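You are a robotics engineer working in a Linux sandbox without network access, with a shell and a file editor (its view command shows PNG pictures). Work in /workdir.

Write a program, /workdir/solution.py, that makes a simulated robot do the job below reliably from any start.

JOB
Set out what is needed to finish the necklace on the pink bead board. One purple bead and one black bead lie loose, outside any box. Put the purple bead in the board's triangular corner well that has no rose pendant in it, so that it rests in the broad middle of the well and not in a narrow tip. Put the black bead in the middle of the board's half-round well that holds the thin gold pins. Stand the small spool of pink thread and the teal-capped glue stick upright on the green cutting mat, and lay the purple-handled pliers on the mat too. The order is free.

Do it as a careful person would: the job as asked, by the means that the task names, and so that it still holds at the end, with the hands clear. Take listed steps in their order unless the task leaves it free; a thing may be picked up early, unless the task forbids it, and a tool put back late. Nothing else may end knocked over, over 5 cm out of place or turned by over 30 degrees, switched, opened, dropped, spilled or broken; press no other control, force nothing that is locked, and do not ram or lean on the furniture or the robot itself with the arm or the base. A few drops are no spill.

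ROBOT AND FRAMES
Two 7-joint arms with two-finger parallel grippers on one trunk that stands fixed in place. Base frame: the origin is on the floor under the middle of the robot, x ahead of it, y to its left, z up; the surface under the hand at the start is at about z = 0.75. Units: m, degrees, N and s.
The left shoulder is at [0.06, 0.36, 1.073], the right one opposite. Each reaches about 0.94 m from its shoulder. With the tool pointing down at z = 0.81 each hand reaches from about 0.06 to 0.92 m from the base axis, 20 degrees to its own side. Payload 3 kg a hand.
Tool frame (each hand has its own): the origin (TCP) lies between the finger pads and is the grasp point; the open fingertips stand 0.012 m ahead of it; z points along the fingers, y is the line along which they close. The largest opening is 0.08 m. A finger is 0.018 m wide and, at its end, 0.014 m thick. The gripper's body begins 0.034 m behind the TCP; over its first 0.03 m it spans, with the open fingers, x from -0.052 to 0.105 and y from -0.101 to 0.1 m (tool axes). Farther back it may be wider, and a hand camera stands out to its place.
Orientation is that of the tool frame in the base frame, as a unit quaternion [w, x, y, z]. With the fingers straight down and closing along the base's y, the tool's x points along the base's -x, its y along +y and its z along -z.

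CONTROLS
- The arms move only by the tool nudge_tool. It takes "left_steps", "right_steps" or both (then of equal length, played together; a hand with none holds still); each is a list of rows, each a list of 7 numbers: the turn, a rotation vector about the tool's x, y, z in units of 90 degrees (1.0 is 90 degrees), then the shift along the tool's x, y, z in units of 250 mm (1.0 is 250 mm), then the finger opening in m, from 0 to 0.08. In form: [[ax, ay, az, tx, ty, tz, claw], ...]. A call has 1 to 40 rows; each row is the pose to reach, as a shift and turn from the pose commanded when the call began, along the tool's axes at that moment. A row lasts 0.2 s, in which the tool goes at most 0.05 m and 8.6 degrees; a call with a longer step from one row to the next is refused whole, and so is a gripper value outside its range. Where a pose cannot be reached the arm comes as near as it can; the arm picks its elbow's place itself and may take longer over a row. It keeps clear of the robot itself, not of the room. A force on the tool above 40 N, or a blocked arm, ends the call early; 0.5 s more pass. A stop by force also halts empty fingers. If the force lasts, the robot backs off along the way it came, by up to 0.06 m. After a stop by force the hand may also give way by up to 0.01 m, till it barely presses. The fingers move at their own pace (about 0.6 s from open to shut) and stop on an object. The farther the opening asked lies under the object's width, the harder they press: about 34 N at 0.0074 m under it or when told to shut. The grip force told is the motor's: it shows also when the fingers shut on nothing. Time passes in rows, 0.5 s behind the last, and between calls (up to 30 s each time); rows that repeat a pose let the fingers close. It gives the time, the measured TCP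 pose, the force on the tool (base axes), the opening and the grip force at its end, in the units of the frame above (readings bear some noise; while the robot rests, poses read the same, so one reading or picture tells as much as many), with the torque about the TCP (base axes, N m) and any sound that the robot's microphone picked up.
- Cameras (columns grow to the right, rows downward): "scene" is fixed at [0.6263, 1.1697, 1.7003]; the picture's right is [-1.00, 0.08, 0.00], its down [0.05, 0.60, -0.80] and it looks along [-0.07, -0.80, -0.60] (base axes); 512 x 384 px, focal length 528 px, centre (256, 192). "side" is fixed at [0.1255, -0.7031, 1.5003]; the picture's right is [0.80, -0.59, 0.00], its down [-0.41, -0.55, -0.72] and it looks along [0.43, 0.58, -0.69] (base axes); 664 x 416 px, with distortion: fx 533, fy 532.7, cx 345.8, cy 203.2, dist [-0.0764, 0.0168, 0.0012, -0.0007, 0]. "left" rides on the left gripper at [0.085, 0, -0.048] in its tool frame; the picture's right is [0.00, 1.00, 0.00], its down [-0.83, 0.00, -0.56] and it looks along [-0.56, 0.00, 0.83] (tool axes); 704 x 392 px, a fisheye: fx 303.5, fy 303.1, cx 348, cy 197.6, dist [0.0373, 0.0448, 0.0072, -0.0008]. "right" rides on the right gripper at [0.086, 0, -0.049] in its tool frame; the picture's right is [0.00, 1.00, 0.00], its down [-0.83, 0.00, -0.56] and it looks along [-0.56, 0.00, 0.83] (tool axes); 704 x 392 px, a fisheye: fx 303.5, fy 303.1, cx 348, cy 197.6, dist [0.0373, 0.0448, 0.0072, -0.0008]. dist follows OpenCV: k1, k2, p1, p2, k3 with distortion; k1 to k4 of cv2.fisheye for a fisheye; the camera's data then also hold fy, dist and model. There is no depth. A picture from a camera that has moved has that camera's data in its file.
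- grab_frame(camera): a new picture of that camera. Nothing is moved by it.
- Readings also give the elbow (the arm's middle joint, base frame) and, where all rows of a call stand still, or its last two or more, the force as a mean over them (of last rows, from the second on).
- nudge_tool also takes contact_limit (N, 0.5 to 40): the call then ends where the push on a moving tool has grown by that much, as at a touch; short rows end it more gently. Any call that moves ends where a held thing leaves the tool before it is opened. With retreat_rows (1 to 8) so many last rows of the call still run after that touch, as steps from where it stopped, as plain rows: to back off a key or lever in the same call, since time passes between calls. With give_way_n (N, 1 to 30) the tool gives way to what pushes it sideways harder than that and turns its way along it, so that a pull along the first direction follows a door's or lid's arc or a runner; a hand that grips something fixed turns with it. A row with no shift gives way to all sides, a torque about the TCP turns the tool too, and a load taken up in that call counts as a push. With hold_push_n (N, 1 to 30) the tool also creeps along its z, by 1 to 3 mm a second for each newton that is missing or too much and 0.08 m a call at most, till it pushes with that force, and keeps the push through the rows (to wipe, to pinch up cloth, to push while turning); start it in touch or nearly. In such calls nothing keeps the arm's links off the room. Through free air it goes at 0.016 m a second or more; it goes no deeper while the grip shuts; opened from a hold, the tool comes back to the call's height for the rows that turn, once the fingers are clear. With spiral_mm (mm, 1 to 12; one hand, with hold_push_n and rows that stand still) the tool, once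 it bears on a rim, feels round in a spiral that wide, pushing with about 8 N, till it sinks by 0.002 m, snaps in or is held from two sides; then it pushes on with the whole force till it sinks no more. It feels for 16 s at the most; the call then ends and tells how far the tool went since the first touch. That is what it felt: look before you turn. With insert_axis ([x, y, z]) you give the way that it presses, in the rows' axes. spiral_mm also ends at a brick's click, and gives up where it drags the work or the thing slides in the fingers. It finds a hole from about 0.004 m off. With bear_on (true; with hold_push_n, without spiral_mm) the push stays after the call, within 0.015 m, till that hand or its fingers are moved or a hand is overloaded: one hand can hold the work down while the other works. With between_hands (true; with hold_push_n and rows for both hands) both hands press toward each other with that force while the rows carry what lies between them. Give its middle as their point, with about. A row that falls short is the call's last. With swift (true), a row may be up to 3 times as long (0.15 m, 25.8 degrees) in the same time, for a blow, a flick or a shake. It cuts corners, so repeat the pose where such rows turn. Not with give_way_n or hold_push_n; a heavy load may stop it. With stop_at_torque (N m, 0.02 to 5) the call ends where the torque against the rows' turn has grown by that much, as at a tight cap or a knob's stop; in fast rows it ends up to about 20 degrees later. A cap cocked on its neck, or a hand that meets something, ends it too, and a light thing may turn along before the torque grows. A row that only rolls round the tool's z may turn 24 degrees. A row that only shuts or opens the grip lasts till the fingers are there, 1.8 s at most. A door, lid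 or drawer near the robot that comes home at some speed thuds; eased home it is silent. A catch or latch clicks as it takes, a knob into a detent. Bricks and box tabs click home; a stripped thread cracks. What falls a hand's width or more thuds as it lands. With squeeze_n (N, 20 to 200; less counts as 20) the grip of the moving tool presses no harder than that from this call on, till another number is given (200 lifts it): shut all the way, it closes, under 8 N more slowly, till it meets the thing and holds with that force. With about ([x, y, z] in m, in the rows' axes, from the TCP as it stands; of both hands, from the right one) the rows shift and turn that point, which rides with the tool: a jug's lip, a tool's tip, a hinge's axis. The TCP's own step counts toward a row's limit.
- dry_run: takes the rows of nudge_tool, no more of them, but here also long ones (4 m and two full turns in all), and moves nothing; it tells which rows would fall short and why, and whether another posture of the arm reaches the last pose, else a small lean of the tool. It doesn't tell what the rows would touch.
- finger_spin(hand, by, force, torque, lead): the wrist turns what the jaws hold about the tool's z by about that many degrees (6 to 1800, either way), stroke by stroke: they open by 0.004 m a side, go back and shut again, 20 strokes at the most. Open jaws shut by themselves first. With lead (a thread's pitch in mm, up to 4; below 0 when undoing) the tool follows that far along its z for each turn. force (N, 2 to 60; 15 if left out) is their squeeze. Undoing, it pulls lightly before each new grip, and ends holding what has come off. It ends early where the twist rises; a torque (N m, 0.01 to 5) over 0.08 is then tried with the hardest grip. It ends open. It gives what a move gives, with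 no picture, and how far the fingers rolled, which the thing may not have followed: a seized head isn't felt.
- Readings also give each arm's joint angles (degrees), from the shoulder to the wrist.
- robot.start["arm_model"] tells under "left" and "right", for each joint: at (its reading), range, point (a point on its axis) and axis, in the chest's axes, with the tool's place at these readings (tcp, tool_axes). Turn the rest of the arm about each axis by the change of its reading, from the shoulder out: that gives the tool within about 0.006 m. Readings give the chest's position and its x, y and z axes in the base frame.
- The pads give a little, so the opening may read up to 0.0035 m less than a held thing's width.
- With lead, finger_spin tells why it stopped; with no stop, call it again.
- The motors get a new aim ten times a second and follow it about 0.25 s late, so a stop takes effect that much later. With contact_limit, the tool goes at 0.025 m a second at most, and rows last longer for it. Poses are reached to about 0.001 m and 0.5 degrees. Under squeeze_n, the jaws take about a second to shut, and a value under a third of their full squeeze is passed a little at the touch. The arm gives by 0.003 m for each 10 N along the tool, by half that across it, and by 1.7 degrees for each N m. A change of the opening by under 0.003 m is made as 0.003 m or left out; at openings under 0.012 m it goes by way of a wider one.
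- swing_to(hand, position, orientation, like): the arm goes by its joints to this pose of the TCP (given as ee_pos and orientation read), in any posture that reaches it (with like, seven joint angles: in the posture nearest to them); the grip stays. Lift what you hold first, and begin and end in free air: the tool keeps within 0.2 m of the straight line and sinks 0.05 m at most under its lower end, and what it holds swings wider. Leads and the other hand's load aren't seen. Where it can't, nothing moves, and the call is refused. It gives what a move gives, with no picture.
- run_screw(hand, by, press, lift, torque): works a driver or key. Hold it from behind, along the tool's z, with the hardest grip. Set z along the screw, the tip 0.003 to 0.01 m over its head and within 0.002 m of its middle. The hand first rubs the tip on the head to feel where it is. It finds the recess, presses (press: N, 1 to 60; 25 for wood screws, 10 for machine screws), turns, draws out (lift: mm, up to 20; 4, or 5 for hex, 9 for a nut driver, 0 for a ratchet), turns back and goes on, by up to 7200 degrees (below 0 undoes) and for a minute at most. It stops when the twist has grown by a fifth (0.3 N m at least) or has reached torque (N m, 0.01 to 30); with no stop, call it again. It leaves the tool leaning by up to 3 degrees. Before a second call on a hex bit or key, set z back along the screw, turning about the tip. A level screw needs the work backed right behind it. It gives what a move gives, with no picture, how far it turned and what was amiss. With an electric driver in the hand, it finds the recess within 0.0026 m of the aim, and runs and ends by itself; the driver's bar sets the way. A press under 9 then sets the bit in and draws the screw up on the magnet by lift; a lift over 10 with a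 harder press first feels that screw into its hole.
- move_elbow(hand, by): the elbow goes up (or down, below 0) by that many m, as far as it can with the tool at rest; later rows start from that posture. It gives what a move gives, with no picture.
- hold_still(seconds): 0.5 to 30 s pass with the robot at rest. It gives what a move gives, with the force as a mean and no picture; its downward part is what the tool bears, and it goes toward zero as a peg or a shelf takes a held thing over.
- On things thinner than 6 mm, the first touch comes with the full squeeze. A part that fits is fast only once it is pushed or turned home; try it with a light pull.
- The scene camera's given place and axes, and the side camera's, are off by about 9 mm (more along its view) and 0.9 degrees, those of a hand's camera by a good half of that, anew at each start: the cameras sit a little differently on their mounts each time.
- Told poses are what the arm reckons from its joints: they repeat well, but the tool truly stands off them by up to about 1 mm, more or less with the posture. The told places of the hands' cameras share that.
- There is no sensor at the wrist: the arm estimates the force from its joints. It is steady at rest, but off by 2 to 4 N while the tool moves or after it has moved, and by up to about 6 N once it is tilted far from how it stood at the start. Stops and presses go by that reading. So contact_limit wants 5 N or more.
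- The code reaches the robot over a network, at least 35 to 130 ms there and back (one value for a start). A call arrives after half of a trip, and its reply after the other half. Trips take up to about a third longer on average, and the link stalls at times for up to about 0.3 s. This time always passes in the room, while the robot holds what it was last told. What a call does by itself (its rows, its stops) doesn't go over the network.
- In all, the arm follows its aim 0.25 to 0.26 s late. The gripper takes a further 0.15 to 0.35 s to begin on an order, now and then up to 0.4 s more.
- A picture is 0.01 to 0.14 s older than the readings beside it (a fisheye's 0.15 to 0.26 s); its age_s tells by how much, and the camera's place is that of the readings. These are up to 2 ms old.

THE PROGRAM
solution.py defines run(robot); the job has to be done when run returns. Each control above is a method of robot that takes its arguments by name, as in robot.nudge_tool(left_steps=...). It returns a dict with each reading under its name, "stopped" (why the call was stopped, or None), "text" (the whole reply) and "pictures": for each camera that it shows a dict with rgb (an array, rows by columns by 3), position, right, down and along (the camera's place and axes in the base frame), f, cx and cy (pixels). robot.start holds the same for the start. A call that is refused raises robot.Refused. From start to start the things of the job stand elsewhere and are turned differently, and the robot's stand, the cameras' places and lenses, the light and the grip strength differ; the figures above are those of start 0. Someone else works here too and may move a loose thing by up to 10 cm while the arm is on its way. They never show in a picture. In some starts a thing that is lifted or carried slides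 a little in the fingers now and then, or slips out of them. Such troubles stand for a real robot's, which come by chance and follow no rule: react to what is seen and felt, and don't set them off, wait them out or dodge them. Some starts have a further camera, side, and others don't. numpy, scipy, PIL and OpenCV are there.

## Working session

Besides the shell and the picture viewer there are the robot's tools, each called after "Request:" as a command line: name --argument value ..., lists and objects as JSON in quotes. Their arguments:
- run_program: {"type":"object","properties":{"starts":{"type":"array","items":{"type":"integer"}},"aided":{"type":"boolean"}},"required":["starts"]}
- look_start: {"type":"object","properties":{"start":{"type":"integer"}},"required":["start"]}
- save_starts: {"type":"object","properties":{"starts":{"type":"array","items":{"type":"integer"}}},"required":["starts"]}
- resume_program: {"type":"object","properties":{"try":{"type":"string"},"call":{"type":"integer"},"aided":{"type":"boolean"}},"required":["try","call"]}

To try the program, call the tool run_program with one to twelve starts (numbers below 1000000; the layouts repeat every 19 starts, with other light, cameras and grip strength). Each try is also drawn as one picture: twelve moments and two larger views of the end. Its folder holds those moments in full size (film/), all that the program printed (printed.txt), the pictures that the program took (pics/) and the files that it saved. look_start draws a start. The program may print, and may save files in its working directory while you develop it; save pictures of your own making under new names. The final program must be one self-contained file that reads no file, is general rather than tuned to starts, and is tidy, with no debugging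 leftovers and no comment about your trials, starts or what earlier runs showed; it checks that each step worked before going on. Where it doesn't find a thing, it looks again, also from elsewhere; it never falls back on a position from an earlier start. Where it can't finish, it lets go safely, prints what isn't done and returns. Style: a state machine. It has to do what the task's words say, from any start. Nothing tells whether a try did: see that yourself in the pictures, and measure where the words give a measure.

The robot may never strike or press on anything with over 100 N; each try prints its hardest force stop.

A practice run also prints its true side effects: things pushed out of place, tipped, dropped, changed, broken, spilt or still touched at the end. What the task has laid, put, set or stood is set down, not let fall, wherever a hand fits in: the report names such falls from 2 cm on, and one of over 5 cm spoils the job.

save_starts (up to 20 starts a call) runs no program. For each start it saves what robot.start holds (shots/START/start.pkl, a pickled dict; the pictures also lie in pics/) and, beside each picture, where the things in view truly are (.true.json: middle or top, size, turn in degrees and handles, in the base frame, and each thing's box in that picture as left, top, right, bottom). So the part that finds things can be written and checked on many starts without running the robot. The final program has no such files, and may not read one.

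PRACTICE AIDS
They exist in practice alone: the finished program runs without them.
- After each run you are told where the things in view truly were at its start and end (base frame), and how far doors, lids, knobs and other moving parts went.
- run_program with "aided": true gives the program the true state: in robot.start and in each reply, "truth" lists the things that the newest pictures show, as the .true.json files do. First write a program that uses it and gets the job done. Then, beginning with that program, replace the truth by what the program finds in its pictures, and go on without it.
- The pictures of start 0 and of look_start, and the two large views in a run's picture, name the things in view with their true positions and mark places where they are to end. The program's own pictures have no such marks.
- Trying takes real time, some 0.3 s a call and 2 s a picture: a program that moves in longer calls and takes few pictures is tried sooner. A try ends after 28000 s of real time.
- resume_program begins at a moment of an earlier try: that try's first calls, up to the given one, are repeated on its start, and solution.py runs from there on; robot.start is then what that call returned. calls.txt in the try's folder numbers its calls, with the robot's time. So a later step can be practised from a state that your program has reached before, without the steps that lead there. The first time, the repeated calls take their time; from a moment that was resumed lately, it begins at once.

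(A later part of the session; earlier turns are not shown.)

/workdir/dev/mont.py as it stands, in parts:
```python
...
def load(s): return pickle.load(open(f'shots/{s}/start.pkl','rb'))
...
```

Request:
run_program --starts '[1,2,3,4,5,6,7,8,9,10,11,12]' --aided true

```text
start 1: the program ran to its end; ended at 60 s after 41 calls; force stops 0; side effects: none; picture: runs/005_start1/film.png
truly, at the start (base frame, m): 8 mm purple pearl bead middle [0.47, 0.159, 0.754], turned -85.0 degrees; bead board corner well top [0.694, 0.008, 0.755], turned -90.0 degrees; 8 mm black pearl bead middle [0.4, -0.039, 0.754], turned -33.0 degrees; bead board pin well top [0.763, 0.092, 0.755], turned -90.0 degrees; thread spool middle [0.448, 0.066, 0.771], turned 145.0 degrees; cutting mat middle [0.818, 0.1, 0.751], turned -90.0 degrees; glue stick middle [0.51, 0.3, 0.79], turned -90.0 degrees; pliers middle [0.383, -0.237, 0.758], turned 124.0 degrees; glue stick cap middle [0.51, 0.3, 0.831], turned -90.0 degrees; rose pendant middle [0.68, 0.165, 0.769], turned -90.0 degrees; beading line spool middle [0.771, 0.316, 0.773], turned -90.0 degrees; 4 mm gold ring lid middle [0.819, 0.241, 0.767], turned to -0.0 degrees (shut 0.0, open 105.0); bead design board middle [0.816, 0.093, 0.759], turned -90.0 degrees; 5 mm gold ring lid middle [0.84, 0.24, 0.767], turned to -0.0 degrees (shut 0.0, open 105.0); 5 mm silver ring lid middle [0.84, 0.274, 0.767], turned to -0.0 degrees (shut 0.0, open 105.0); bead organiser lid middle [0.86, -0.167, 0.777], turned to -0.0 degrees (shut 0.0, open 110.0)
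truly, at the end (base frame, m): bead board corner well top [0.694, 0.008, 0.755], turned -90.0 degrees; 8 mm black pearl bead middle [0.4, -0.039, 0.754], turned -33.0 degrees; bead board pin well top [0.763, 0.092, 0.755], turned -90.0 degrees; thread spool middle [0.448, 0.066, 0.771], turned 145.0 degrees; cutting mat middle [0.818, 0.1, 0.751], turned -90.0 degrees; glue stick middle [0.51, 0.3, 0.79], turned -90.0 degrees; pliers middle [0.383, -0.237, 0.758], turned 124.0 degrees; glue stick cap middle [0.51, 0.3, 0.831], turned -90.0 degrees; teaspoon middle [0.69, -0.5, 0.757], turned -5.0 degrees; microfibre cloth middle [0.708, 0.633, 0.753], its own corners [[0.603, 0.731, 0.754], [0.608, 0.534, 0.753], [0.806, 0.538, 0.753], [0.802, 0.735, 0.754]], 100% lying open
truly, parts that move: 4 mm gold ring lid turns from 0 (shut) to 105 (open) degrees: -0 at the start, -0 to -0 on the way, -0 at the end; 5 mm gold ring lid turns from 0 (shut) to 105 (open) degrees: -0 at the start, -0 to -0 on the way, -0 at the end; 5 mm silver ring lid turns from 0 (shut) to 105 (open) degrees: -0 at the start, -0 to -0 on the way, -0 at the end; bead organiser lid turns from 0 (shut) to 110 (open) degrees: -0 at the start, -0 to -0 on the way, -0 at the end; kitchen scale tare button slides from 0 (shut) to 2 (open) mm: -0 at the start, -0 to -0 on the way, -0 at the end

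start 2: the program ran to its end; ended at 60 s after 41 calls; force stops 0; side effects: none; picture: runs/005_start2/film.png
truly, at the start (base frame, m): 8 mm purple pearl bead middle [0.374, -0.001, 0.754], turned -60.0 degrees; bead board corner well top [0.644, -0.042, 0.755], turned -90.0 degrees; 8 mm black pearl bead middle [0.449, -0.071, 0.754], turned -33.0 degrees; bead board pin well top [0.713, 0.042, 0.755], turned -90.0 degrees; thread spool middle [0.418, -0.006, 0.771], turned -89.0 degrees; cutting mat middle [0.768, 0.05, 0.751], turned -90.0 degrees; glue stick middle [0.46, 0.25, 0.79], turned -90.0 degrees; pliers middle [0.39, -0.309, 0.758], turned -76.0 degrees; glue stick cap middle [0.46, 0.25, 0.831], turned -90.0 degrees; rose pendant middle [0.63, 0.115, 0.769], turned -90.0 degrees; beading line spool middle [0.721, 0.266, 0.773], turned -90.0 degrees; 4 mm silver ring lid middle [0.769, 0.223, 0.767], turned to -0.0 degrees (shut 0.0, open 105.0); 4 mm gold ring lid middle [0.769, 0.191, 0.767], turned to -0.0 degrees (shut 0.0, open 105.0); 5 mm silver ring lid middle [0.79, 0.224, 0.767], turned to -0.0 degrees (shut 0.0, open 105.0); 5 mm gold ring lid middle [0.79, 0.19, 0.767], turned to -0.0 degrees (shut 0.0, open 105.0); bead organiser lid middle [0.81, -0.217, 0.777], turned to -0.0 degrees (shut 0.0, open 110.0)
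truly, at the end (base frame, m): 8 mm purple pearl bead middle [0.374, -0.001, 0.754], turned -60.0 degrees; bead board corner well top [0.644, -0.042, 0.755], turned -90.0 degrees; 8 mm black pearl bead middle [0.449, -0.071, 0.754], turned -33.0 degrees; bead board pin well top [0.713, 0.042, 0.755], turned -90.0 degrees; thread spool middle [0.418, -0.006, 0.771], turned -89.0 degrees; cutting mat middle [0.768, 0.05, 0.751], turned -90.0 degrees; glue stick middle [0.46, 0.25, 0.79], turned -90.0 degrees; pliers middle [0.39, -0.309, 0.758], turned -76.0 degrees; glue stick cap middle [0.46, 0.25, 0.831], turned -90.0 degrees; microfibre cloth middle [0.658, 0.583, 0.753], its own corners [[0.553, 0.681, 0.754], [0.558, 0.484, 0.753], [0.756, 0.488, 0.753], [0.752, 0.685, 0.754]], 100% lying open; teaspoon middle [0.64, -0.55, 0.757], turned -5.0 degrees; kitchen scale tare button middle [0.609, -0.796, 0.769], slid to -0.0 (shut 0.0, open 0.002); gift box middle [0.64, 0.75, 0.764], turned -84.0 degrees; ruler middle [0.7, -0.48, 0.751], turned 2.0 degrees
truly, parts that move: 4 mm silver ring lid turns from 0 (shut) to 105 (open) degrees: -0 at the start, -0 to -0 on the way, -0 at the end; 4 mm gold ring lid turns from 0 (shut) to 105 (open) degrees: -0 at the start, -0 to -0 on the way, -0 at the end; 5 mm silver ring lid turns from 0 (shut) to 105 (open) degrees: -0 at the start, -0 to -0 on the way, -0 at the end; 5 mm gold ring lid turns from 0 (shut) to 105 (open) degrees: -0 at the start, -0 to -0 on the way, -0 at the end; bead organiser lid turns from 0 (shut) to 110 (open) degrees: -0 at the start, -0 to -0 on the way, -0 at the end; kitchen scale tare button slides from 0 (shut) to 2 (open) mm: -0 at the start, -0 to -0 on the way, -0 at the end

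start 3: the program ran to its end; ended at 60 s after 41 calls; force stops 0; side effects: none; picture: runs/005_start3/film.png
truly, at the start (base frame, m): 8 mm purple pearl bead middle [0.525, -0.151, 0.754], turned -108.0 degrees; bead board corner well top [0.694, -0.042, 0.755], turned -90.0 degrees; bead board pin well top [0.763, 0.043, 0.755], turned -90.0 degrees; thread spool middle [0.567, 0.057, 0.771], turned 4.0 degrees; cutting mat middle [0.818, 0.05, 0.751], turned -90.0 degrees; glue stick middle [0.51, 0.25, 0.79], turned -90.0 degrees; pliers middle [0.713, -0.355, 0.758], turned 80.0 degrees; glue stick cap middle [0.51, 0.25, 0.831], turned -90.0 degrees; rose pendant middle [0.68, 0.116, 0.769], turned -90.0 degrees; ruler middle [0.75, -0.48, 0.751], turned 2.0 degrees; teaspoon middle [0.69, -0.55, 0.757], turned -5.0 degrees; beading line spool middle [0.771, 0.266, 0.773], turned -90.0 degrees; 4 mm gold ring lid middle [0.819, 0.191, 0.767], turned to -0.0 degrees (shut 0.0, open 105.0); bead design board middle [0.816, 0.043, 0.759], turned -90.0 degrees; 4 mm silver ring lid middle [0.819, 0.223, 0.767], turned to -0.0 degrees (shut 0.0, open 105.0); bead organiser lid middle [0.86, -0.217, 0.777], turned to -0.0 degrees (shut 0.0, open 110.0)
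truly, at the end (base frame, m): bead board corner well top [0.694, -0.042, 0.755], turned -90.0 degrees; bead board pin well top [0.763, 0.043, 0.755], turned -90.0 degrees; thread spool middle [0.567, 0.057, 0.771], turned 4.0 degrees; cutting mat middle [0.818, 0.05, 0.751], turned -90.0 degrees; glue stick middle [0.51, 0.25, 0.79], turned -90.0 degrees; pliers middle [0.713, -0.355, 0.758], turned 80.0 degrees; glue stick cap middle [0.51, 0.25, 0.831], turned -90.0 degrees; microfibre cloth middle [0.708, 0.583, 0.753], its own corners [[0.603, 0.681, 0.754], [0.607, 0.484, 0.753], [0.806, 0.488, 0.753], [0.801, 0.685, 0.754]], 100% lying open; teaspoon middle [0.69, -0.55, 0.757], turned -5.0 degrees
truly, parts that move: 4 mm gold ring lid turns from 0 (shut) to 105 (open) degrees: -0 at the start, -0 to -0 on the way, -0 at the end; 4 mm silver ring lid turns from 0 (shut) to 105 (open) degrees: -0 at the start, -0 to -0 on the way, -0 at the end; bead organiser lid turns from 0 (shut) to 110 (open) degrees: -0 at the start, -0 to -0 on the way, -0 at the end; 5 mm gold ring lid turns from 0 (shut) to 105 (open) degrees: -0 at the start, -0 to -0 on the way, -0 at the end; 6 mm gold ring lid turns from 0 (shut) to 105 (open) degrees: -0 at the start, -0 to -0 on the way, -0 at the end

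start 4: the program ran to its end; ended at 62 s after 41 calls; force stops 0; side effects: none; picture: runs/005_start4/film.png
truly, at the start (base frame, m): 8 mm purple pearl bead middle [0.444, -0.183, 0.754], turned -89.0 degrees; bead board corner well top [0.744, 0.008, 0.755], turned -90.0 degrees; 8 mm black pearl bead middle [0.49, -0.035, 0.754], turned 99.0 degrees; bead board pin well top [0.813, 0.093, 0.755], turned -90.0 degrees; thread spool middle [0.624, 0.081, 0.771], turned 102.0 degrees; cutting mat middle [0.868, 0.1, 0.751], turned -90.0 degrees; glue stick middle [0.56, 0.3, 0.79], turned -90.0 degrees; pliers middle [0.664, -0.288, 0.758], turned -157.0 degrees; glue stick cap middle [0.56, 0.3, 0.831], turned -90.0 degrees; rose pendant middle [0.73, 0.166, 0.769], turned -90.0 degrees; ruler middle [0.8, -0.43, 0.751], turned 2.0 degrees; teaspoon middle [0.74, -0.5, 0.757], turned -5.0 degrees; beading line spool middle [0.821, 0.316, 0.773], turned -90.0 degrees
truly, at the end (base frame, m): bead board corner well top [0.744, 0.008, 0.755], turned -90.0 degrees; bead board pin well top [0.813, 0.093, 0.755], turned -90.0 degrees; thread spool middle [0.624, 0.081, 0.771], turned 102.0 degrees; cutting mat middle [0.868, 0.1, 0.751], turned -90.0 degrees; glue stick middle [0.56, 0.3, 0.79], turned -90.0 degrees; pliers middle [0.664, -0.288, 0.758], turned -157.0 degrees; glue stick cap middle [0.56, 0.3, 0.831], turned -90.0 degrees
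truly, parts that move: kitchen scale tare button slides from 0 (shut) to 2 (open) mm: -0 at the start, -0 to -0 on the way, -0 at the end; bead organiser lid turns from 0 (shut) to 110 (open) degrees: -0 at the start, -0 to -0 on the way, -0 at the end; 4 mm gold ring lid turns from 0 (shut) to 105 (open) degrees: -0 at the start, -0 to -0 on the way, -0 at the end

start 5: the program ran to its end; ended at 58 s after 41 calls; force stops 0; side effects: none; picture: runs/005_start5/film.png
truly, at the start (base frame, m): 8 mm purple pearl bead middle [0.336, -0.068, 0.754], turned -112.0 degrees; bead board corner well top [0.644, 0.008, 0.755], turned -90.0 degrees; bead board pin well top [0.713, 0.092, 0.755], turned -90.0 degrees; thread spool middle [0.364, 0.156, 0.771], turned 66.0 degrees; cutting mat middle [0.768, 0.1, 0.751], turned -90.0 degrees; glue stick middle [0.46, 0.3, 0.79], turned -90.0 degrees; pliers middle [0.34, -0.262, 0.758], turned 30.0 degrees; glue stick cap middle [0.46, 0.3, 0.831], turned -90.0 degrees; beading line spool middle [0.721, 0.316, 0.773], turned -90.0 degrees; rose pendant middle [0.63, 0.165, 0.769], turned -90.0 degrees; 4 mm silver ring lid middle [0.769, 0.273, 0.767], turned to -0.0 degrees (shut 0.0, open 105.0); 4 mm gold ring lid middle [0.769, 0.241, 0.767], turned to -0.0 degrees (shut 0.0, open 105.0); 5 mm silver ring lid middle [0.79, 0.274, 0.767], turned to -0.0 degrees (shut 0.0, open 105.0); 5 mm gold ring lid middle [0.79, 0.24, 0.767], turned to -0.0 degrees (shut 0.0, open 105.0); 6 mm silver ring lid middle [0.809, 0.274, 0.767], turned to -0.0 degrees (shut 0.0, open 105.0); 6 mm gold ring lid middle [0.81, 0.24, 0.767], turned to -0.0 degrees (shut 0.0, open 105.0)
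truly, at the end (base frame, m): 8 mm purple pearl bead middle [0.336, -0.068, 0.754], turned -112.0 degrees; bead board corner well top [0.644, 0.008, 0.755], turned -90.0 degrees; bead board pin well top [0.713, 0.092, 0.755], turned -90.0 degrees; thread spool middle [0.364, 0.156, 0.771], turned 66.0 degrees; cutting mat middle [0.768, 0.1, 0.751], turned -90.0 degrees; glue stick middle [0.46, 0.3, 0.79], turned -90.0 degrees; pliers middle [0.34, -0.262, 0.758], turned 30.0 degrees; glue stick cap middle [0.46, 0.3, 0.831], turned -90.0 degrees; kitchen scale tare button middle [0.609, -0.746, 0.769], slid to -0.0 (shut 0.0, open 0.002); teaspoon middle [0.64, -0.5, 0.757], turned -5.0 degrees; microfibre cloth middle [0.658, 0.633, 0.753], its own corners [[0.553, 0.731, 0.754], [0.558, 0.534, 0.753], [0.756, 0.538, 0.753], [0.752, 0.735, 0.754]], 100% lying open; ruler middle [0.7, -0.43, 0.751], turned 2.0 degrees; kitchen scale middle [0.7, -0.7, 0.759], turned -96.0 degrees
truly, parts that move: 4 mm silver ring lid turns from 0 (shut) to 105 (open) degrees: -0 at the start, -0 to -0 on the way, -0 at the end; 4 mm gold ring lid turns from 0 (shut) to 105 (open) degrees: -0 at the start, -0 to -0 on the way, -0 at the end; 5 mm silver ring lid turns from 0 (shut) to 105 (open) degrees: -0 at the start, -0 to -0 on the way, -0 at the end; 5 mm gold ring lid turns from 0 (shut) to 105 (open) degrees: -0 at the start, -0 to -0 on the way, -0 at the end; 6 mm silver ring lid turns from 0 (shut) to 105 (open) degrees: -0 at the start, -0 to -0 on the way, -0 at the end; 6 mm gold ring lid turns from 0 (shut) to 105 (open) degrees: -0 at the start, -0 to -0 on the way, -0 at the end; bead organiser lid turns from 0 (shut) to 110 (open) degrees: -0 at the start,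 -0 to -0 on the way, -0 at the end; kitchen scale tare button slides from 0 (shut) to 2 (open) mm: -0 at the start, -0 to -0 on the way, -0 at the end

start 6: the program ran to its end; ended at 60 s after 41 calls; force stops 0; side effects: none; picture: runs/005_start6/film.png
truly, at the start (base frame, m): 8 mm purple pearl bead middle [0.58, -0.052, 0.754], turned 45.0 degrees; bead board corner well top [0.694, -0.092, 0.755], turned -90.0 degrees; 8 mm black pearl bead middle [0.492, -0.053, 0.754], turned 51.0 degrees; bead board pin well top [0.763, -0.008, 0.755], turned -90.0 degrees; thread spool middle [0.413, 0.075, 0.771], turned 76.0 degrees; cutting mat middle [0.818, 0.0, 0.751], turned -90.0 degrees; glue stick middle [0.51, 0.2, 0.79], turned -90.0 degrees; pliers middle [0.37, -0.193, 0.758], turned 53.0 degrees; glue stick cap middle [0.51, 0.2, 0.831], turned -90.0 degrees; bead organiser lid middle [0.86, -0.267, 0.777], turned to -0.0 degrees (shut 0.0, open 110.0); beading line spool middle [0.771, 0.216, 0.773], turned -90.0 degrees; bead organiser box middle [0.86, -0.268, 0.764], turned -89.0 degrees; rose pendant middle [0.68, 0.065, 0.769], turned -90.0 degrees; 4 mm silver ring lid middle [0.819, 0.173, 0.767], turned to -0.0 degrees (shut 0.0, open 105.0); 4 mm gold ring lid middle [0.819, 0.141, 0.767], turned to -0.0 degrees (shut 0.0, open 105.0); 5 mm silver ring lid middle [0.84, 0.174, 0.767], turned to -0.0 degrees (shut 0.0, open 105.0)
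truly, at the end (base frame, m): 8 mm purple pearl bead middle [0.58, -0.052, 0.754], turned 45.0 degrees; bead board corner well top [0.694, -0.092, 0.755], turned -90.0 degrees; 8 mm black pearl bead middle [0.492, -0.053, 0.754], turned 51.0 degrees; bead board pin well top [0.763, -0.008, 0.755], turned -90.0 degrees; thread spool middle [0.413, 0.075, 0.771], turned 76.0 degrees; cutting mat middle [0.818, 0.0, 0.751], turned -90.0 degrees; glue stick middle [0.51, 0.2, 0.79], turned -90.0 degrees; pliers middle [0.37, -0.193, 0.758], turned 53.0 degrees; glue stick cap middle [0.51, 0.2, 0.831], turned -90.0 degrees; microfibre cloth middle [0.708, 0.533, 0.753], its own corners [[0.603, 0.631, 0.754], [0.608, 0.434, 0.753], [0.806, 0.438, 0.753], [0.802, 0.635, 0.754]], 100% lying open; teaspoon middle [0.69, -0.6, 0.757], turned -5.0 degrees; gift box middle [0.69, 0.7, 0.764], turned -84.0 degrees
truly, parts that move: bead organiser lid turns from 0 (shut) to 110 (open) degrees: -0 at the start, -0 to -0 on the way, -0 at the end; 4 mm silver ring lid turns from 0 (shut) to 105 (open) degrees: -0 at the start, -0 to -0 on the way, -0 at the end; 4 mm gold ring lid turns from 0 (shut) to 105 (open) degrees: -0 at the start, -0 to -0 on the way, -0 at the end; 5 mm silver ring lid turns from 0 (shut) to 105 (open) degrees: -0 at the start, -0 to -0 on the way, -0 at the end; 5 mm gold ring lid turns from 0 (shut) to 105 (open) degrees: -0 at the start, -0 to -0 on the way, -0 at the end; 6 mm gold ring lid turns from 0 (shut) to 105 (open) degrees: -0 at the start, -0 to -0 on the way, -0 at the end

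start 7: the program ran to its end; ended at 63 s after 41 calls; force stops 0; side effects: none; picture: runs/005_start7/film.png
truly, at the start (base frame, m): 8 mm purple pearl bead middle [0.483, 0.148, 0.754], turned 73.0 degrees; bead board corner well top [0.644, -0.042, 0.755], turned -90.0 degrees; 8 mm black pearl bead middle [0.55, -0.357, 0.754], turned 124.0 degrees; bead board pin well top [0.713, 0.043, 0.755], turned -90.0 degrees; thread spool middle [0.366, 0.019, 0.771], turned 59.0 degrees; cutting mat middle [0.768, 0.05, 0.751], turned -90.0 degrees; glue stick middle [0.46, 0.25, 0.79], turned -90.0 degrees; pliers middle [0.327, -0.142, 0.758], turned -84.0 degrees; glue stick cap middle [0.46, 0.25, 0.831], turned -90.0 degrees; rose pendant middle [0.63, 0.116, 0.769], turned -90.0 degrees; beading line spool middle [0.721, 0.266, 0.773], turned -90.0 degrees; 4 mm silver ring lid middle [0.769, 0.223, 0.767], turned to -0.0 degrees (shut 0.0, open 105.0); 4 mm gold ring lid middle [0.769, 0.191, 0.767], turned to -0.0 degrees (shut 0.0, open 105.0); 5 mm silver ring lid middle [0.789, 0.224, 0.767], turned to -0.0 degrees (shut 0.0, open 105.0); 5 mm gold ring lid middle [0.79, 0.19, 0.767], turned to -0.0 degrees (shut 0.0, open 105.0); bead organiser lid middle [0.81, -0.217, 0.777], turned to -0.0 degrees (shut 0.0, open 110.0)
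truly, at the end (base frame, m): 8 mm purple pearl bead middle [0.483, 0.148, 0.754], turned 73.0 degrees; bead board corner well top [0.644, -0.042, 0.755], turned -90.0 degrees; bead board pin well top [0.713, 0.043, 0.755], turned -90.0 degrees; thread spool middle [0.366, 0.019, 0.771], turned 59.0 degrees; cutting mat middle [0.768, 0.05, 0.751], turned -90.0 degrees; glue stick middle [0.46, 0.25, 0.79], turned -90.0 degrees; pliers middle [0.327, -0.142, 0.758], turned -84.0 degrees; glue stick cap middle [0.46, 0.25, 0.831], turned -90.0 degrees; teaspoon middle [0.64, -0.55, 0.757], turned -5.0 degrees; microfibre cloth middle [0.658, 0.583, 0.753], its own corners [[0.553, 0.681, 0.754], [0.557, 0.484, 0.753], [0.756, 0.488, 0.753], [0.751, 0.685, 0.754]], 100% lying open; kitchen scale tare button middle [0.609, -0.796, 0.769], slid to -0.0 (shut 0.0, open 0.002); gift box middle [0.64, 0.75, 0.764], turned -84.0 degrees; ruler middle [0.7, -0.48, 0.751], turned 2.0 degrees
truly, parts that move: 4 mm silver ring lid turns from 0 (shut) to 105 (open) degrees: -0 at the start, -0 to -0 on the way, -0 at the end; 4 mm gold ring lid turns from 0 (shut) to 105 (open) degrees: -0 at the start, -0 to -0 on the way, -0 at the end; 5 mm silver ring lid turns from 0 (shut) to 105 (open) degrees: -0 at the start, -0 to -0 on the way, -0 at the end; 5 mm gold ring lid turns from 0 (shut) to 105 (open) degrees: -0 at the start, -0 to -0 on the way, -0 at the end; bead organiser lid turns from 0 (shut) to 110 (open) degrees: -0 at the start, -0 to -0 on the way, -0 at the end; kitchen scale tare button slides from 0 (shut) to 2 (open) mm: -0 at the start, -0 to -0 on the way, -0 at the end

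start 8: the program ran to its end; ended at 58 s after 41 calls; force stops 0; side effects: none; picture: runs/005_start8/film.png
truly, at the start (base frame, m): 8 mm purple pearl bead middle [0.52, -0.138, 0.754], turned -116.0 degrees; bead board corner well top [0.694, 0.008, 0.755], turned -90.0 degrees; 8 mm black pearl bead middle [0.675, -0.245, 0.754], turned 77.0 degrees; bead board pin well top [0.763, 0.092, 0.755], turned -90.0 degrees; thread spool middle [0.569, 0.15, 0.771], turned 163.0 degrees; cutting mat middle [0.818, 0.1, 0.751], turned -90.0 degrees; glue stick middle [0.51, 0.3, 0.79], turned -90.0 degrees; pliers middle [0.381, -0.1, 0.758], turned 81.0 degrees; glue stick cap middle [0.51, 0.3, 0.831], turned -90.0 degrees; beading line spool middle [0.771, 0.316, 0.773], turned -90.0 degrees; rose pendant middle [0.68, 0.165, 0.769], turned -90.0 degrees; 4 mm silver ring lid middle [0.819, 0.273, 0.767], turned to -0.0 degrees (shut 0.0, open 105.0); 4 mm gold ring lid middle [0.819, 0.241, 0.767], turned to -0.0 degrees (shut 0.0, open 105.0); 5 mm silver ring lid middle [0.84, 0.274, 0.767], turned to -0.0 degrees (shut 0.0, open 105.0); 5 mm gold ring lid middle [0.84, 0.24, 0.767], turned to -0.0 degrees (shut 0.0, open 105.0); 6 mm silver ring lid middle [0.859, 0.274, 0.767], turned to -0.0 degrees (shut 0.0, open 105.0)
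truly, at the end (base frame, m): bead board corner well top [0.694, 0.008, 0.755], turned -90.0 degrees; 8 mm black pearl bead middle [0.675, -0.245, 0.754], turned 77.0 degrees; bead board pin well top [0.763, 0.092, 0.755], turned -90.0 degrees; thread spool middle [0.569, 0.15, 0.771], turned 163.0 degrees; cutting mat middle [0.818, 0.1, 0.751], turned -90.0 degrees; glue stick middle [0.51, 0.3, 0.79], turned -90.0 degrees; pliers middle [0.381, -0.1, 0.758], turned 81.0 degrees; glue stick cap middle [0.51, 0.3, 0.831], turned -90.0 degrees; teaspoon middle [0.69, -0.5, 0.757], turned -5.0 degrees; microfibre cloth middle [0.708, 0.633, 0.753], its own corners [[0.603, 0.731, 0.754], [0.608, 0.534, 0.753], [0.806, 0.538, 0.753], [0.802, 0.735, 0.754]], 100% lying open
truly, parts that move: 4 mm silver ring lid turns from 0 (shut) to 105 (open) degrees: -0 at the start, -0 to -0 on the way, -0 at the end; 4 mm gold ring lid turns from 0 (shut) to 105 (open) degrees: -0 at the start, -0 to -0 on the way, -0 at the end; 5 mm silver ring lid turns from 0 (shut) to 105 (open) degrees: -0 at the start, -0 to -0 on the way, -0 at the end; 5 mm gold ring lid turns from 0 (shut) to 105 (open) degrees: -0 at the start, -0 to -0 on the way, -0 at the end; 6 mm silver ring lid turns from 0 (shut) to 105 (open) degrees: -0 at the start, -0 to -0 on the way, -0 at the end; bead organiser lid turns from 0 (shut) to 110 (open) degrees: -0 at the start, -0 to -0 on the way, -0 at the end; kitchen scale tare button slides from 0 (shut) to 2 (open) mm: -0 at the start, -0 to -0 on the way, -0 at the end

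start 9: the program ran to its end; ended at 62 s after 41 calls; force stops 0; side effects: none; picture: runs/005_start9/film.png
truly, at the start (base frame, m): 8 mm purple pearl bead middle [0.612, -0.112, 0.754], turned -40.0 degrees; bead board corner well top [0.744, -0.042, 0.755], turned -90.0 degrees; 8 mm black pearl bead middle [0.437, -0.11, 0.754], turned 150.0 degrees; bead board pin well top [0.813, 0.042, 0.755], turned -90.0 degrees; thread spool middle [0.514, 0.206, 0.771], turned 91.0 degrees; cutting mat middle [0.868, 0.05, 0.751], turned -90.0 degrees; glue stick middle [0.56, 0.25, 0.79], turned -90.0 degrees; pliers middle [0.692, -0.374, 0.758], turned 165.0 degrees; glue stick cap middle [0.56, 0.25, 0.831], turned -90.0 degrees; beading line spool middle [0.821, 0.266, 0.773], turned -90.0 degrees; rose pendant middle [0.73, 0.115, 0.769], turned -90.0 degrees; 4 mm silver ring lid middle [0.869, 0.223, 0.767], turned to -0.0 degrees (shut 0.0, open 105.0); 4 mm gold ring lid middle [0.869, 0.191, 0.767], turned to -0.0 degrees (shut 0.0, open 105.0); 5 mm silver ring lid middle [0.89, 0.224, 0.767], turned to -0.0 degrees (shut 0.0, open 105.0); bangle stand middle [0.899, 0.368, 0.808], turned -90.0 degrees; 5 mm gold ring lid middle [0.89, 0.19, 0.767], turned to -0.0 degrees (shut 0.0, open 105.0)
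truly, at the end (base frame, m): 8 mm purple pearl bead middle [0.612, -0.112, 0.754], turned -40.0 degrees; bead board corner well top [0.744, -0.042, 0.755], turned -90.0 degrees; 8 mm black pearl bead middle [0.437, -0.11, 0.754], turned 150.0 degrees; bead board pin well top [0.813, 0.042, 0.755], turned -90.0 degrees; thread spool middle [0.514, 0.206, 0.771], turned 91.0 degrees; cutting mat middle [0.868, 0.05, 0.751], turned -90.0 degrees; glue stick middle [0.56, 0.25, 0.79], turned -90.0 degrees; pliers middle [0.692, -0.374, 0.758], turned 165.0 degrees; glue stick cap middle [0.56, 0.25, 0.831], turned -90.0 degrees
truly, parts that move: 4 mm silver ring lid turns from 0 (shut) to 105 (open) degrees: -0 at the start, -0 to -0 on the way, -0 at the end; 4 mm gold ring lid turns from 0 (shut) to 105 (open) degrees: -0 at the start, -0 to -0 on the way, -0 at the end; 5 mm silver ring lid turns from 0 (shut) to 105 (open) degrees: -0 at the start, -0 to -0 on the way, -0 at the end; 5 mm gold ring lid turns from 0 (shut) to 105 (open) degrees: -0 at the start, -0 to -0 on the way, -0 at the end; bead organiser lid turns from 0 (shut) to 110 (open) degrees: -0 at the start, -0 to -0 on the way, -0 at the end

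start 10: the program ran to its end; ended at 58 s after 41 calls; force stops 0; side effects: none; picture: runs/005_start10/film.png
truly, at the start (base frame, m): 8 mm purple pearl bead middle [0.559, -0.048, 0.754], turned -8.0 degrees; bead board corner well top [0.694, 0.008, 0.755], turned -90.0 degrees; 8 mm black pearl bead middle [0.57, -0.214, 0.754], turned -94.0 degrees; bead board pin well top [0.763, 0.093, 0.755], turned -90.0 degrees; thread spool middle [0.423, 0.161, 0.771], turned -43.0 degrees; cutting mat middle [0.818, 0.1, 0.751], turned -90.0 degrees; glue stick middle [0.51, 0.3, 0.79], turned -90.0 degrees; pliers middle [0.371, -0.419, 0.758], turned 55.0 degrees; glue stick cap middle [0.51, 0.3, 0.831], turned -90.0 degrees; rose pendant middle [0.68, 0.166, 0.769], turned -90.0 degrees; beading line spool middle [0.771, 0.316, 0.773], turned -90.0 degrees; ruler middle [0.75, -0.43, 0.751], turned 2.0 degrees; 4 mm silver ring lid middle [0.819, 0.273, 0.767], turned to -0.0 degrees (shut 0.0, open 105.0); 4 mm gold ring lid middle [0.819, 0.241, 0.767], turned to -0.0 degrees (shut 0.0, open 105.0); teaspoon middle [0.69, -0.5, 0.757], turned -5.0 degrees; 5 mm silver ring lid middle [0.839, 0.274, 0.767], turned to -0.0 degrees (shut 0.0, open 105.0)
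truly, at the end (base frame, m): 8 mm purple pearl bead middle [0.559, -0.048, 0.754], turned -8.0 degrees; bead board corner well top [0.694, 0.008, 0.755], turned -90.0 degrees; bead board pin well top [0.763, 0.093, 0.755], turned -90.0 degrees; thread spool middle [0.423, 0.161, 0.771], turned -43.0 degrees; cutting mat middle [0.818, 0.1, 0.751], turned -90.0 degrees; glue stick middle [0.51, 0.3, 0.79], turned -90.0 degrees; pliers middle [0.371, -0.419, 0.758], turned 55.0 degrees; glue stick cap middle [0.51, 0.3, 0.831], turned -90.0 degrees; kitchen scale tare button middle [0.659, -0.746, 0.769], slid to -0.0 (shut 0.0, open 0.002); teaspoon middle [0.69, -0.5, 0.757], turned -5.0 degrees; microfibre cloth middle [0.708, 0.633, 0.753], its own corners [[0.603, 0.731, 0.754], [0.607, 0.534, 0.753], [0.806, 0.538, 0.753], [0.801, 0.735, 0.754]], 100% lying open
truly, parts that move: 4 mm silver ring lid turns from 0 (shut) to 105 (open) degrees: -0 at the start, -0 to -0 on the way, -0 at the end; 4 mm gold ring lid turns from 0 (shut) to 105 (open) degrees: -0 at the start, -0 to -0 on the way, -0 at the end; 5 mm silver ring lid turns from 0 (shut) to 105 (open) degrees: -0 at the start, -0 to -0 on the way, -0 at the end; bead organiser lid turns from 0 (shut) to 110 (open) degrees: -0 at the start, -0 to -0 on the way, -0 at the end; kitchen scale tare button slides from 0 (shut) to 2 (open) mm: -0 at the start, -0 to -0 on the way, -0 at the end; 5 mm gold ring lid turns from 0 (shut) to 105 (open) degrees: -0 at the start, -0 to -0 on the way, -0 at the end

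start 11: the program ran to its end; ended at 61 s after 41 calls; force stops 0; side effects: none; picture: runs/005_start11/film.png
truly, at the start (base frame, m): 8 mm purple pearl bead middle [0.423, 0.126, 0.754], turned 123.0 degrees; bead board corner well top [0.694, -0.042, 0.755], turned -90.0 degrees; 8 mm black pearl bead middle [0.558, -0.003, 0.754], turned 125.0 degrees; bead board pin well top [0.763, 0.043, 0.755], turned -90.0 degrees; thread spool middle [0.388, 0.039, 0.771], turned 110.0 degrees; cutting mat middle [0.818, 0.05, 0.751], turned -90.0 degrees; glue stick middle [0.51, 0.25, 0.79], turned -90.0 degrees; pliers middle [0.526, -0.386, 0.758], turned 23.0 degrees; glue stick cap middle [0.51, 0.25, 0.831], turned -90.0 degrees; bead organiser lid middle [0.86, -0.217, 0.777], turned to -0.0 degrees (shut 0.0, open 110.0); rose pendant middle [0.68, 0.116, 0.769], turned -90.0 degrees; bead organiser box middle [0.86, -0.218, 0.764], turned -89.0 degrees; beading line spool middle [0.771, 0.266, 0.773], turned -90.0 degrees; ruler middle [0.75, -0.48, 0.751], turned 2.0 degrees; bead design board middle [0.816, 0.043, 0.759], turned -90.0 degrees; tray of white pearls middle [0.843, 0.025, 0.761], turned -99.0 degrees
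truly, at the end (base frame, m): 8 mm purple pearl bead middle [0.423, 0.126, 0.754], turned 123.0 degrees; bead board corner well top [0.694, -0.042, 0.755], turned -90.0 degrees; 8 mm black pearl bead middle [0.558, -0.003, 0.754], turned 125.0 degrees; bead board pin well top [0.763, 0.043, 0.755], turned -90.0 degrees; thread spool middle [0.388, 0.039, 0.771], turned 110.0 degrees; cutting mat middle [0.818, 0.05, 0.751], turned -90.0 degrees; glue stick middle [0.51, 0.25, 0.79], turned -90.0 degrees; pliers middle [0.526, -0.386, 0.758], turned 23.0 degrees; glue stick cap middle [0.51, 0.25, 0.831], turned -90.0 degrees; microfibre cloth middle [0.708, 0.583, 0.753], its own corners [[0.603, 0.681, 0.754], [0.607, 0.484, 0.753], [0.806, 0.488, 0.753], [0.801, 0.685, 0.754]], 100% lying open; teaspoon middle [0.69, -0.55, 0.757], turned -5.0 degrees
truly, parts that move: bead organiser lid turns from 0 (shut) to 110 (open) degrees: -0 at the start, -0 to -0 on the way, -0 at the end; 4 mm gold ring lid turns from 0 (shut) to 105 (open) degrees: -0 at the start, -0 to -0 on the way, -0 at the end; 5 mm gold ring lid turns from 0 (shut) to 105 (open) degrees: -0 at the start, -0 to -0 on the way, -0 at the end; 4 mm silver ring lid turns from 0 (shut) to 105 (open) degrees: -0 at the start, -0 to -0 on the way, -0 at the end

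start 12: the program ran to its end; ended at 60 s after 41 calls; force stops 0; side effects: none; picture: runs/005_start12/film.png
truly, at the start (base frame, m): 8 mm purple pearl bead middle [0.391, 0.072, 0.754], turned 29.0 degrees; bead board corner well top [0.694, -0.042, 0.755], turned -90.0 degrees; 8 mm black pearl bead middle [0.409, -0.153, 0.754], turned -157.0 degrees; bead board pin well top [0.763, 0.042, 0.755], turned -90.0 degrees; thread spool middle [0.493, 0.142, 0.771], turned -153.0 degrees; cutting mat middle [0.818, 0.05, 0.751], turned -90.0 degrees; glue stick middle [0.51, 0.25, 0.79], turned -90.0 degrees; pliers middle [0.685, -0.396, 0.758], turned -163.0 degrees; glue stick cap middle [0.51, 0.25, 0.831], turned -90.0 degrees; rose pendant middle [0.68, 0.115, 0.769], turned -90.0 degrees; beading line spool middle [0.771, 0.266, 0.773], turned -90.0 degrees; 4 mm silver ring lid middle [0.819, 0.223, 0.767], turned to -0.0 degrees (shut 0.0, open 105.0); 4 mm gold ring lid middle [0.819, 0.191, 0.767], turned to -0.0 degrees (shut 0.0, open 105.0); 5 mm silver ring lid middle [0.84, 0.224, 0.767], turned to -0.0 degrees (shut 0.0, open 105.0); 5 mm gold ring lid middle [0.84, 0.19, 0.767], turned to -0.0 degrees (shut 0.0, open 105.0); bead organiser lid middle [0.86, -0.217, 0.777], turned to -0.0 degrees (shut 0.0, open 110.0)
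truly, at the end (base frame, m): 8 mm purple pearl bead middle [0.391, 0.072, 0.754], turned 29.0 degrees; bead board corner well top [0.694, -0.042, 0.755], turned -90.0 degrees; 8 mm black pearl bead middle [0.409, -0.153, 0.754], turned -157.0 degrees; bead board pin well top [0.763, 0.042, 0.755], turned -90.0 degrees; thread spool middle [0.493, 0.142, 0.771], turned -153.0 degrees; cutting mat middle [0.818, 0.05, 0.751], turned -90.0 degrees; glue stick middle [0.51, 0.25, 0.79], turned -90.0 degrees; pliers middle [0.685, -0.396, 0.758], turned -163.0 degrees; glue stick cap middle [0.51, 0.25, 0.831], turned -90.0 degrees; microfibre cloth middle [0.708, 0.583, 0.753], its own corners [[0.603, 0.681, 0.754], [0.608, 0.484, 0.753], [0.806, 0.488, 0.753], [0.802, 0.685, 0.754]], 100% lying open; teaspoon middle [0.69, -0.55, 0.757], turned -5.0 degrees
truly, parts that move: 4 mm silver ring lid turns from 0 (shut) to 105 (open) degrees: -0 at the start, -0 to -0 on the way, -0 at the end; 4 mm gold ring lid turns from 0 (shut) to 105 (open) degrees: -0 at the start, -0 to -0 on the way, -0 at the end; 5 mm silver ring lid turns from 0 (shut) to 105 (open) degrees: -0 at the start, -0 to -0 on the way, -0 at the end; 5 mm gold ring lid turns from 0 (shut) to 105 (open) degrees: -0 at the start, -0 to -0 on the way, -0 at the end; bead organiser lid turns from 0 (shut) to 110 (open) degrees: -0 at the start, -0 to -0 on the way, -0 at the end
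```

```bash
cd /workdir; python3 -c "
import pickle,cv2,numpy as np,os
rows=[]
for s in range(1,13):
    T=pickle.load(open(f'runs/005_start{s}/truth.pkl','rb'))
    if s in (3,5): print(s,T.get('8 mm black pearl bead'))
    r=[]
    for k,w in (('pb',50),('bb',50),('pl',140),('sp',60),('gl',60),('cw',90),('pw',90)):
        f=f'runs/005_start{s}/{k}.pkl'
        im=list(pickle.load(open(f,'rb'))['pictures'].values())[0]['rgb']
        c=im[197-100:197+100,348-w:348+w]
        r.append(cv2.resize(c,None,fx=.65,fy=.65,interpolation=cv2.INTER_AREA))
    rows.append(np.hstack(r))
cv2.imwrite('view/t.png',np.hstack([np.vstack(rows[:6]),np.vstack(rows[6:])])[:,:,::-1])
"
```

```text
3 {'name': '8 mm black pearl bead', 'centre': [0.633, -0.283, 0.754], 'size': [0.008, 0.008, 0.008], 'yaw': -78.0, 'tilt': 0, 'foot_top_z': [0.75, 0.758]}
5 {'name': '8 mm black pearl bead', 'centre': [0.503, -0.327, 0.754], 'size': [0.008, 0.008, 0.008], 'yaw': -48.0, 'tilt': 0, 'foot_top_z': [0.75, 0.758]}
```

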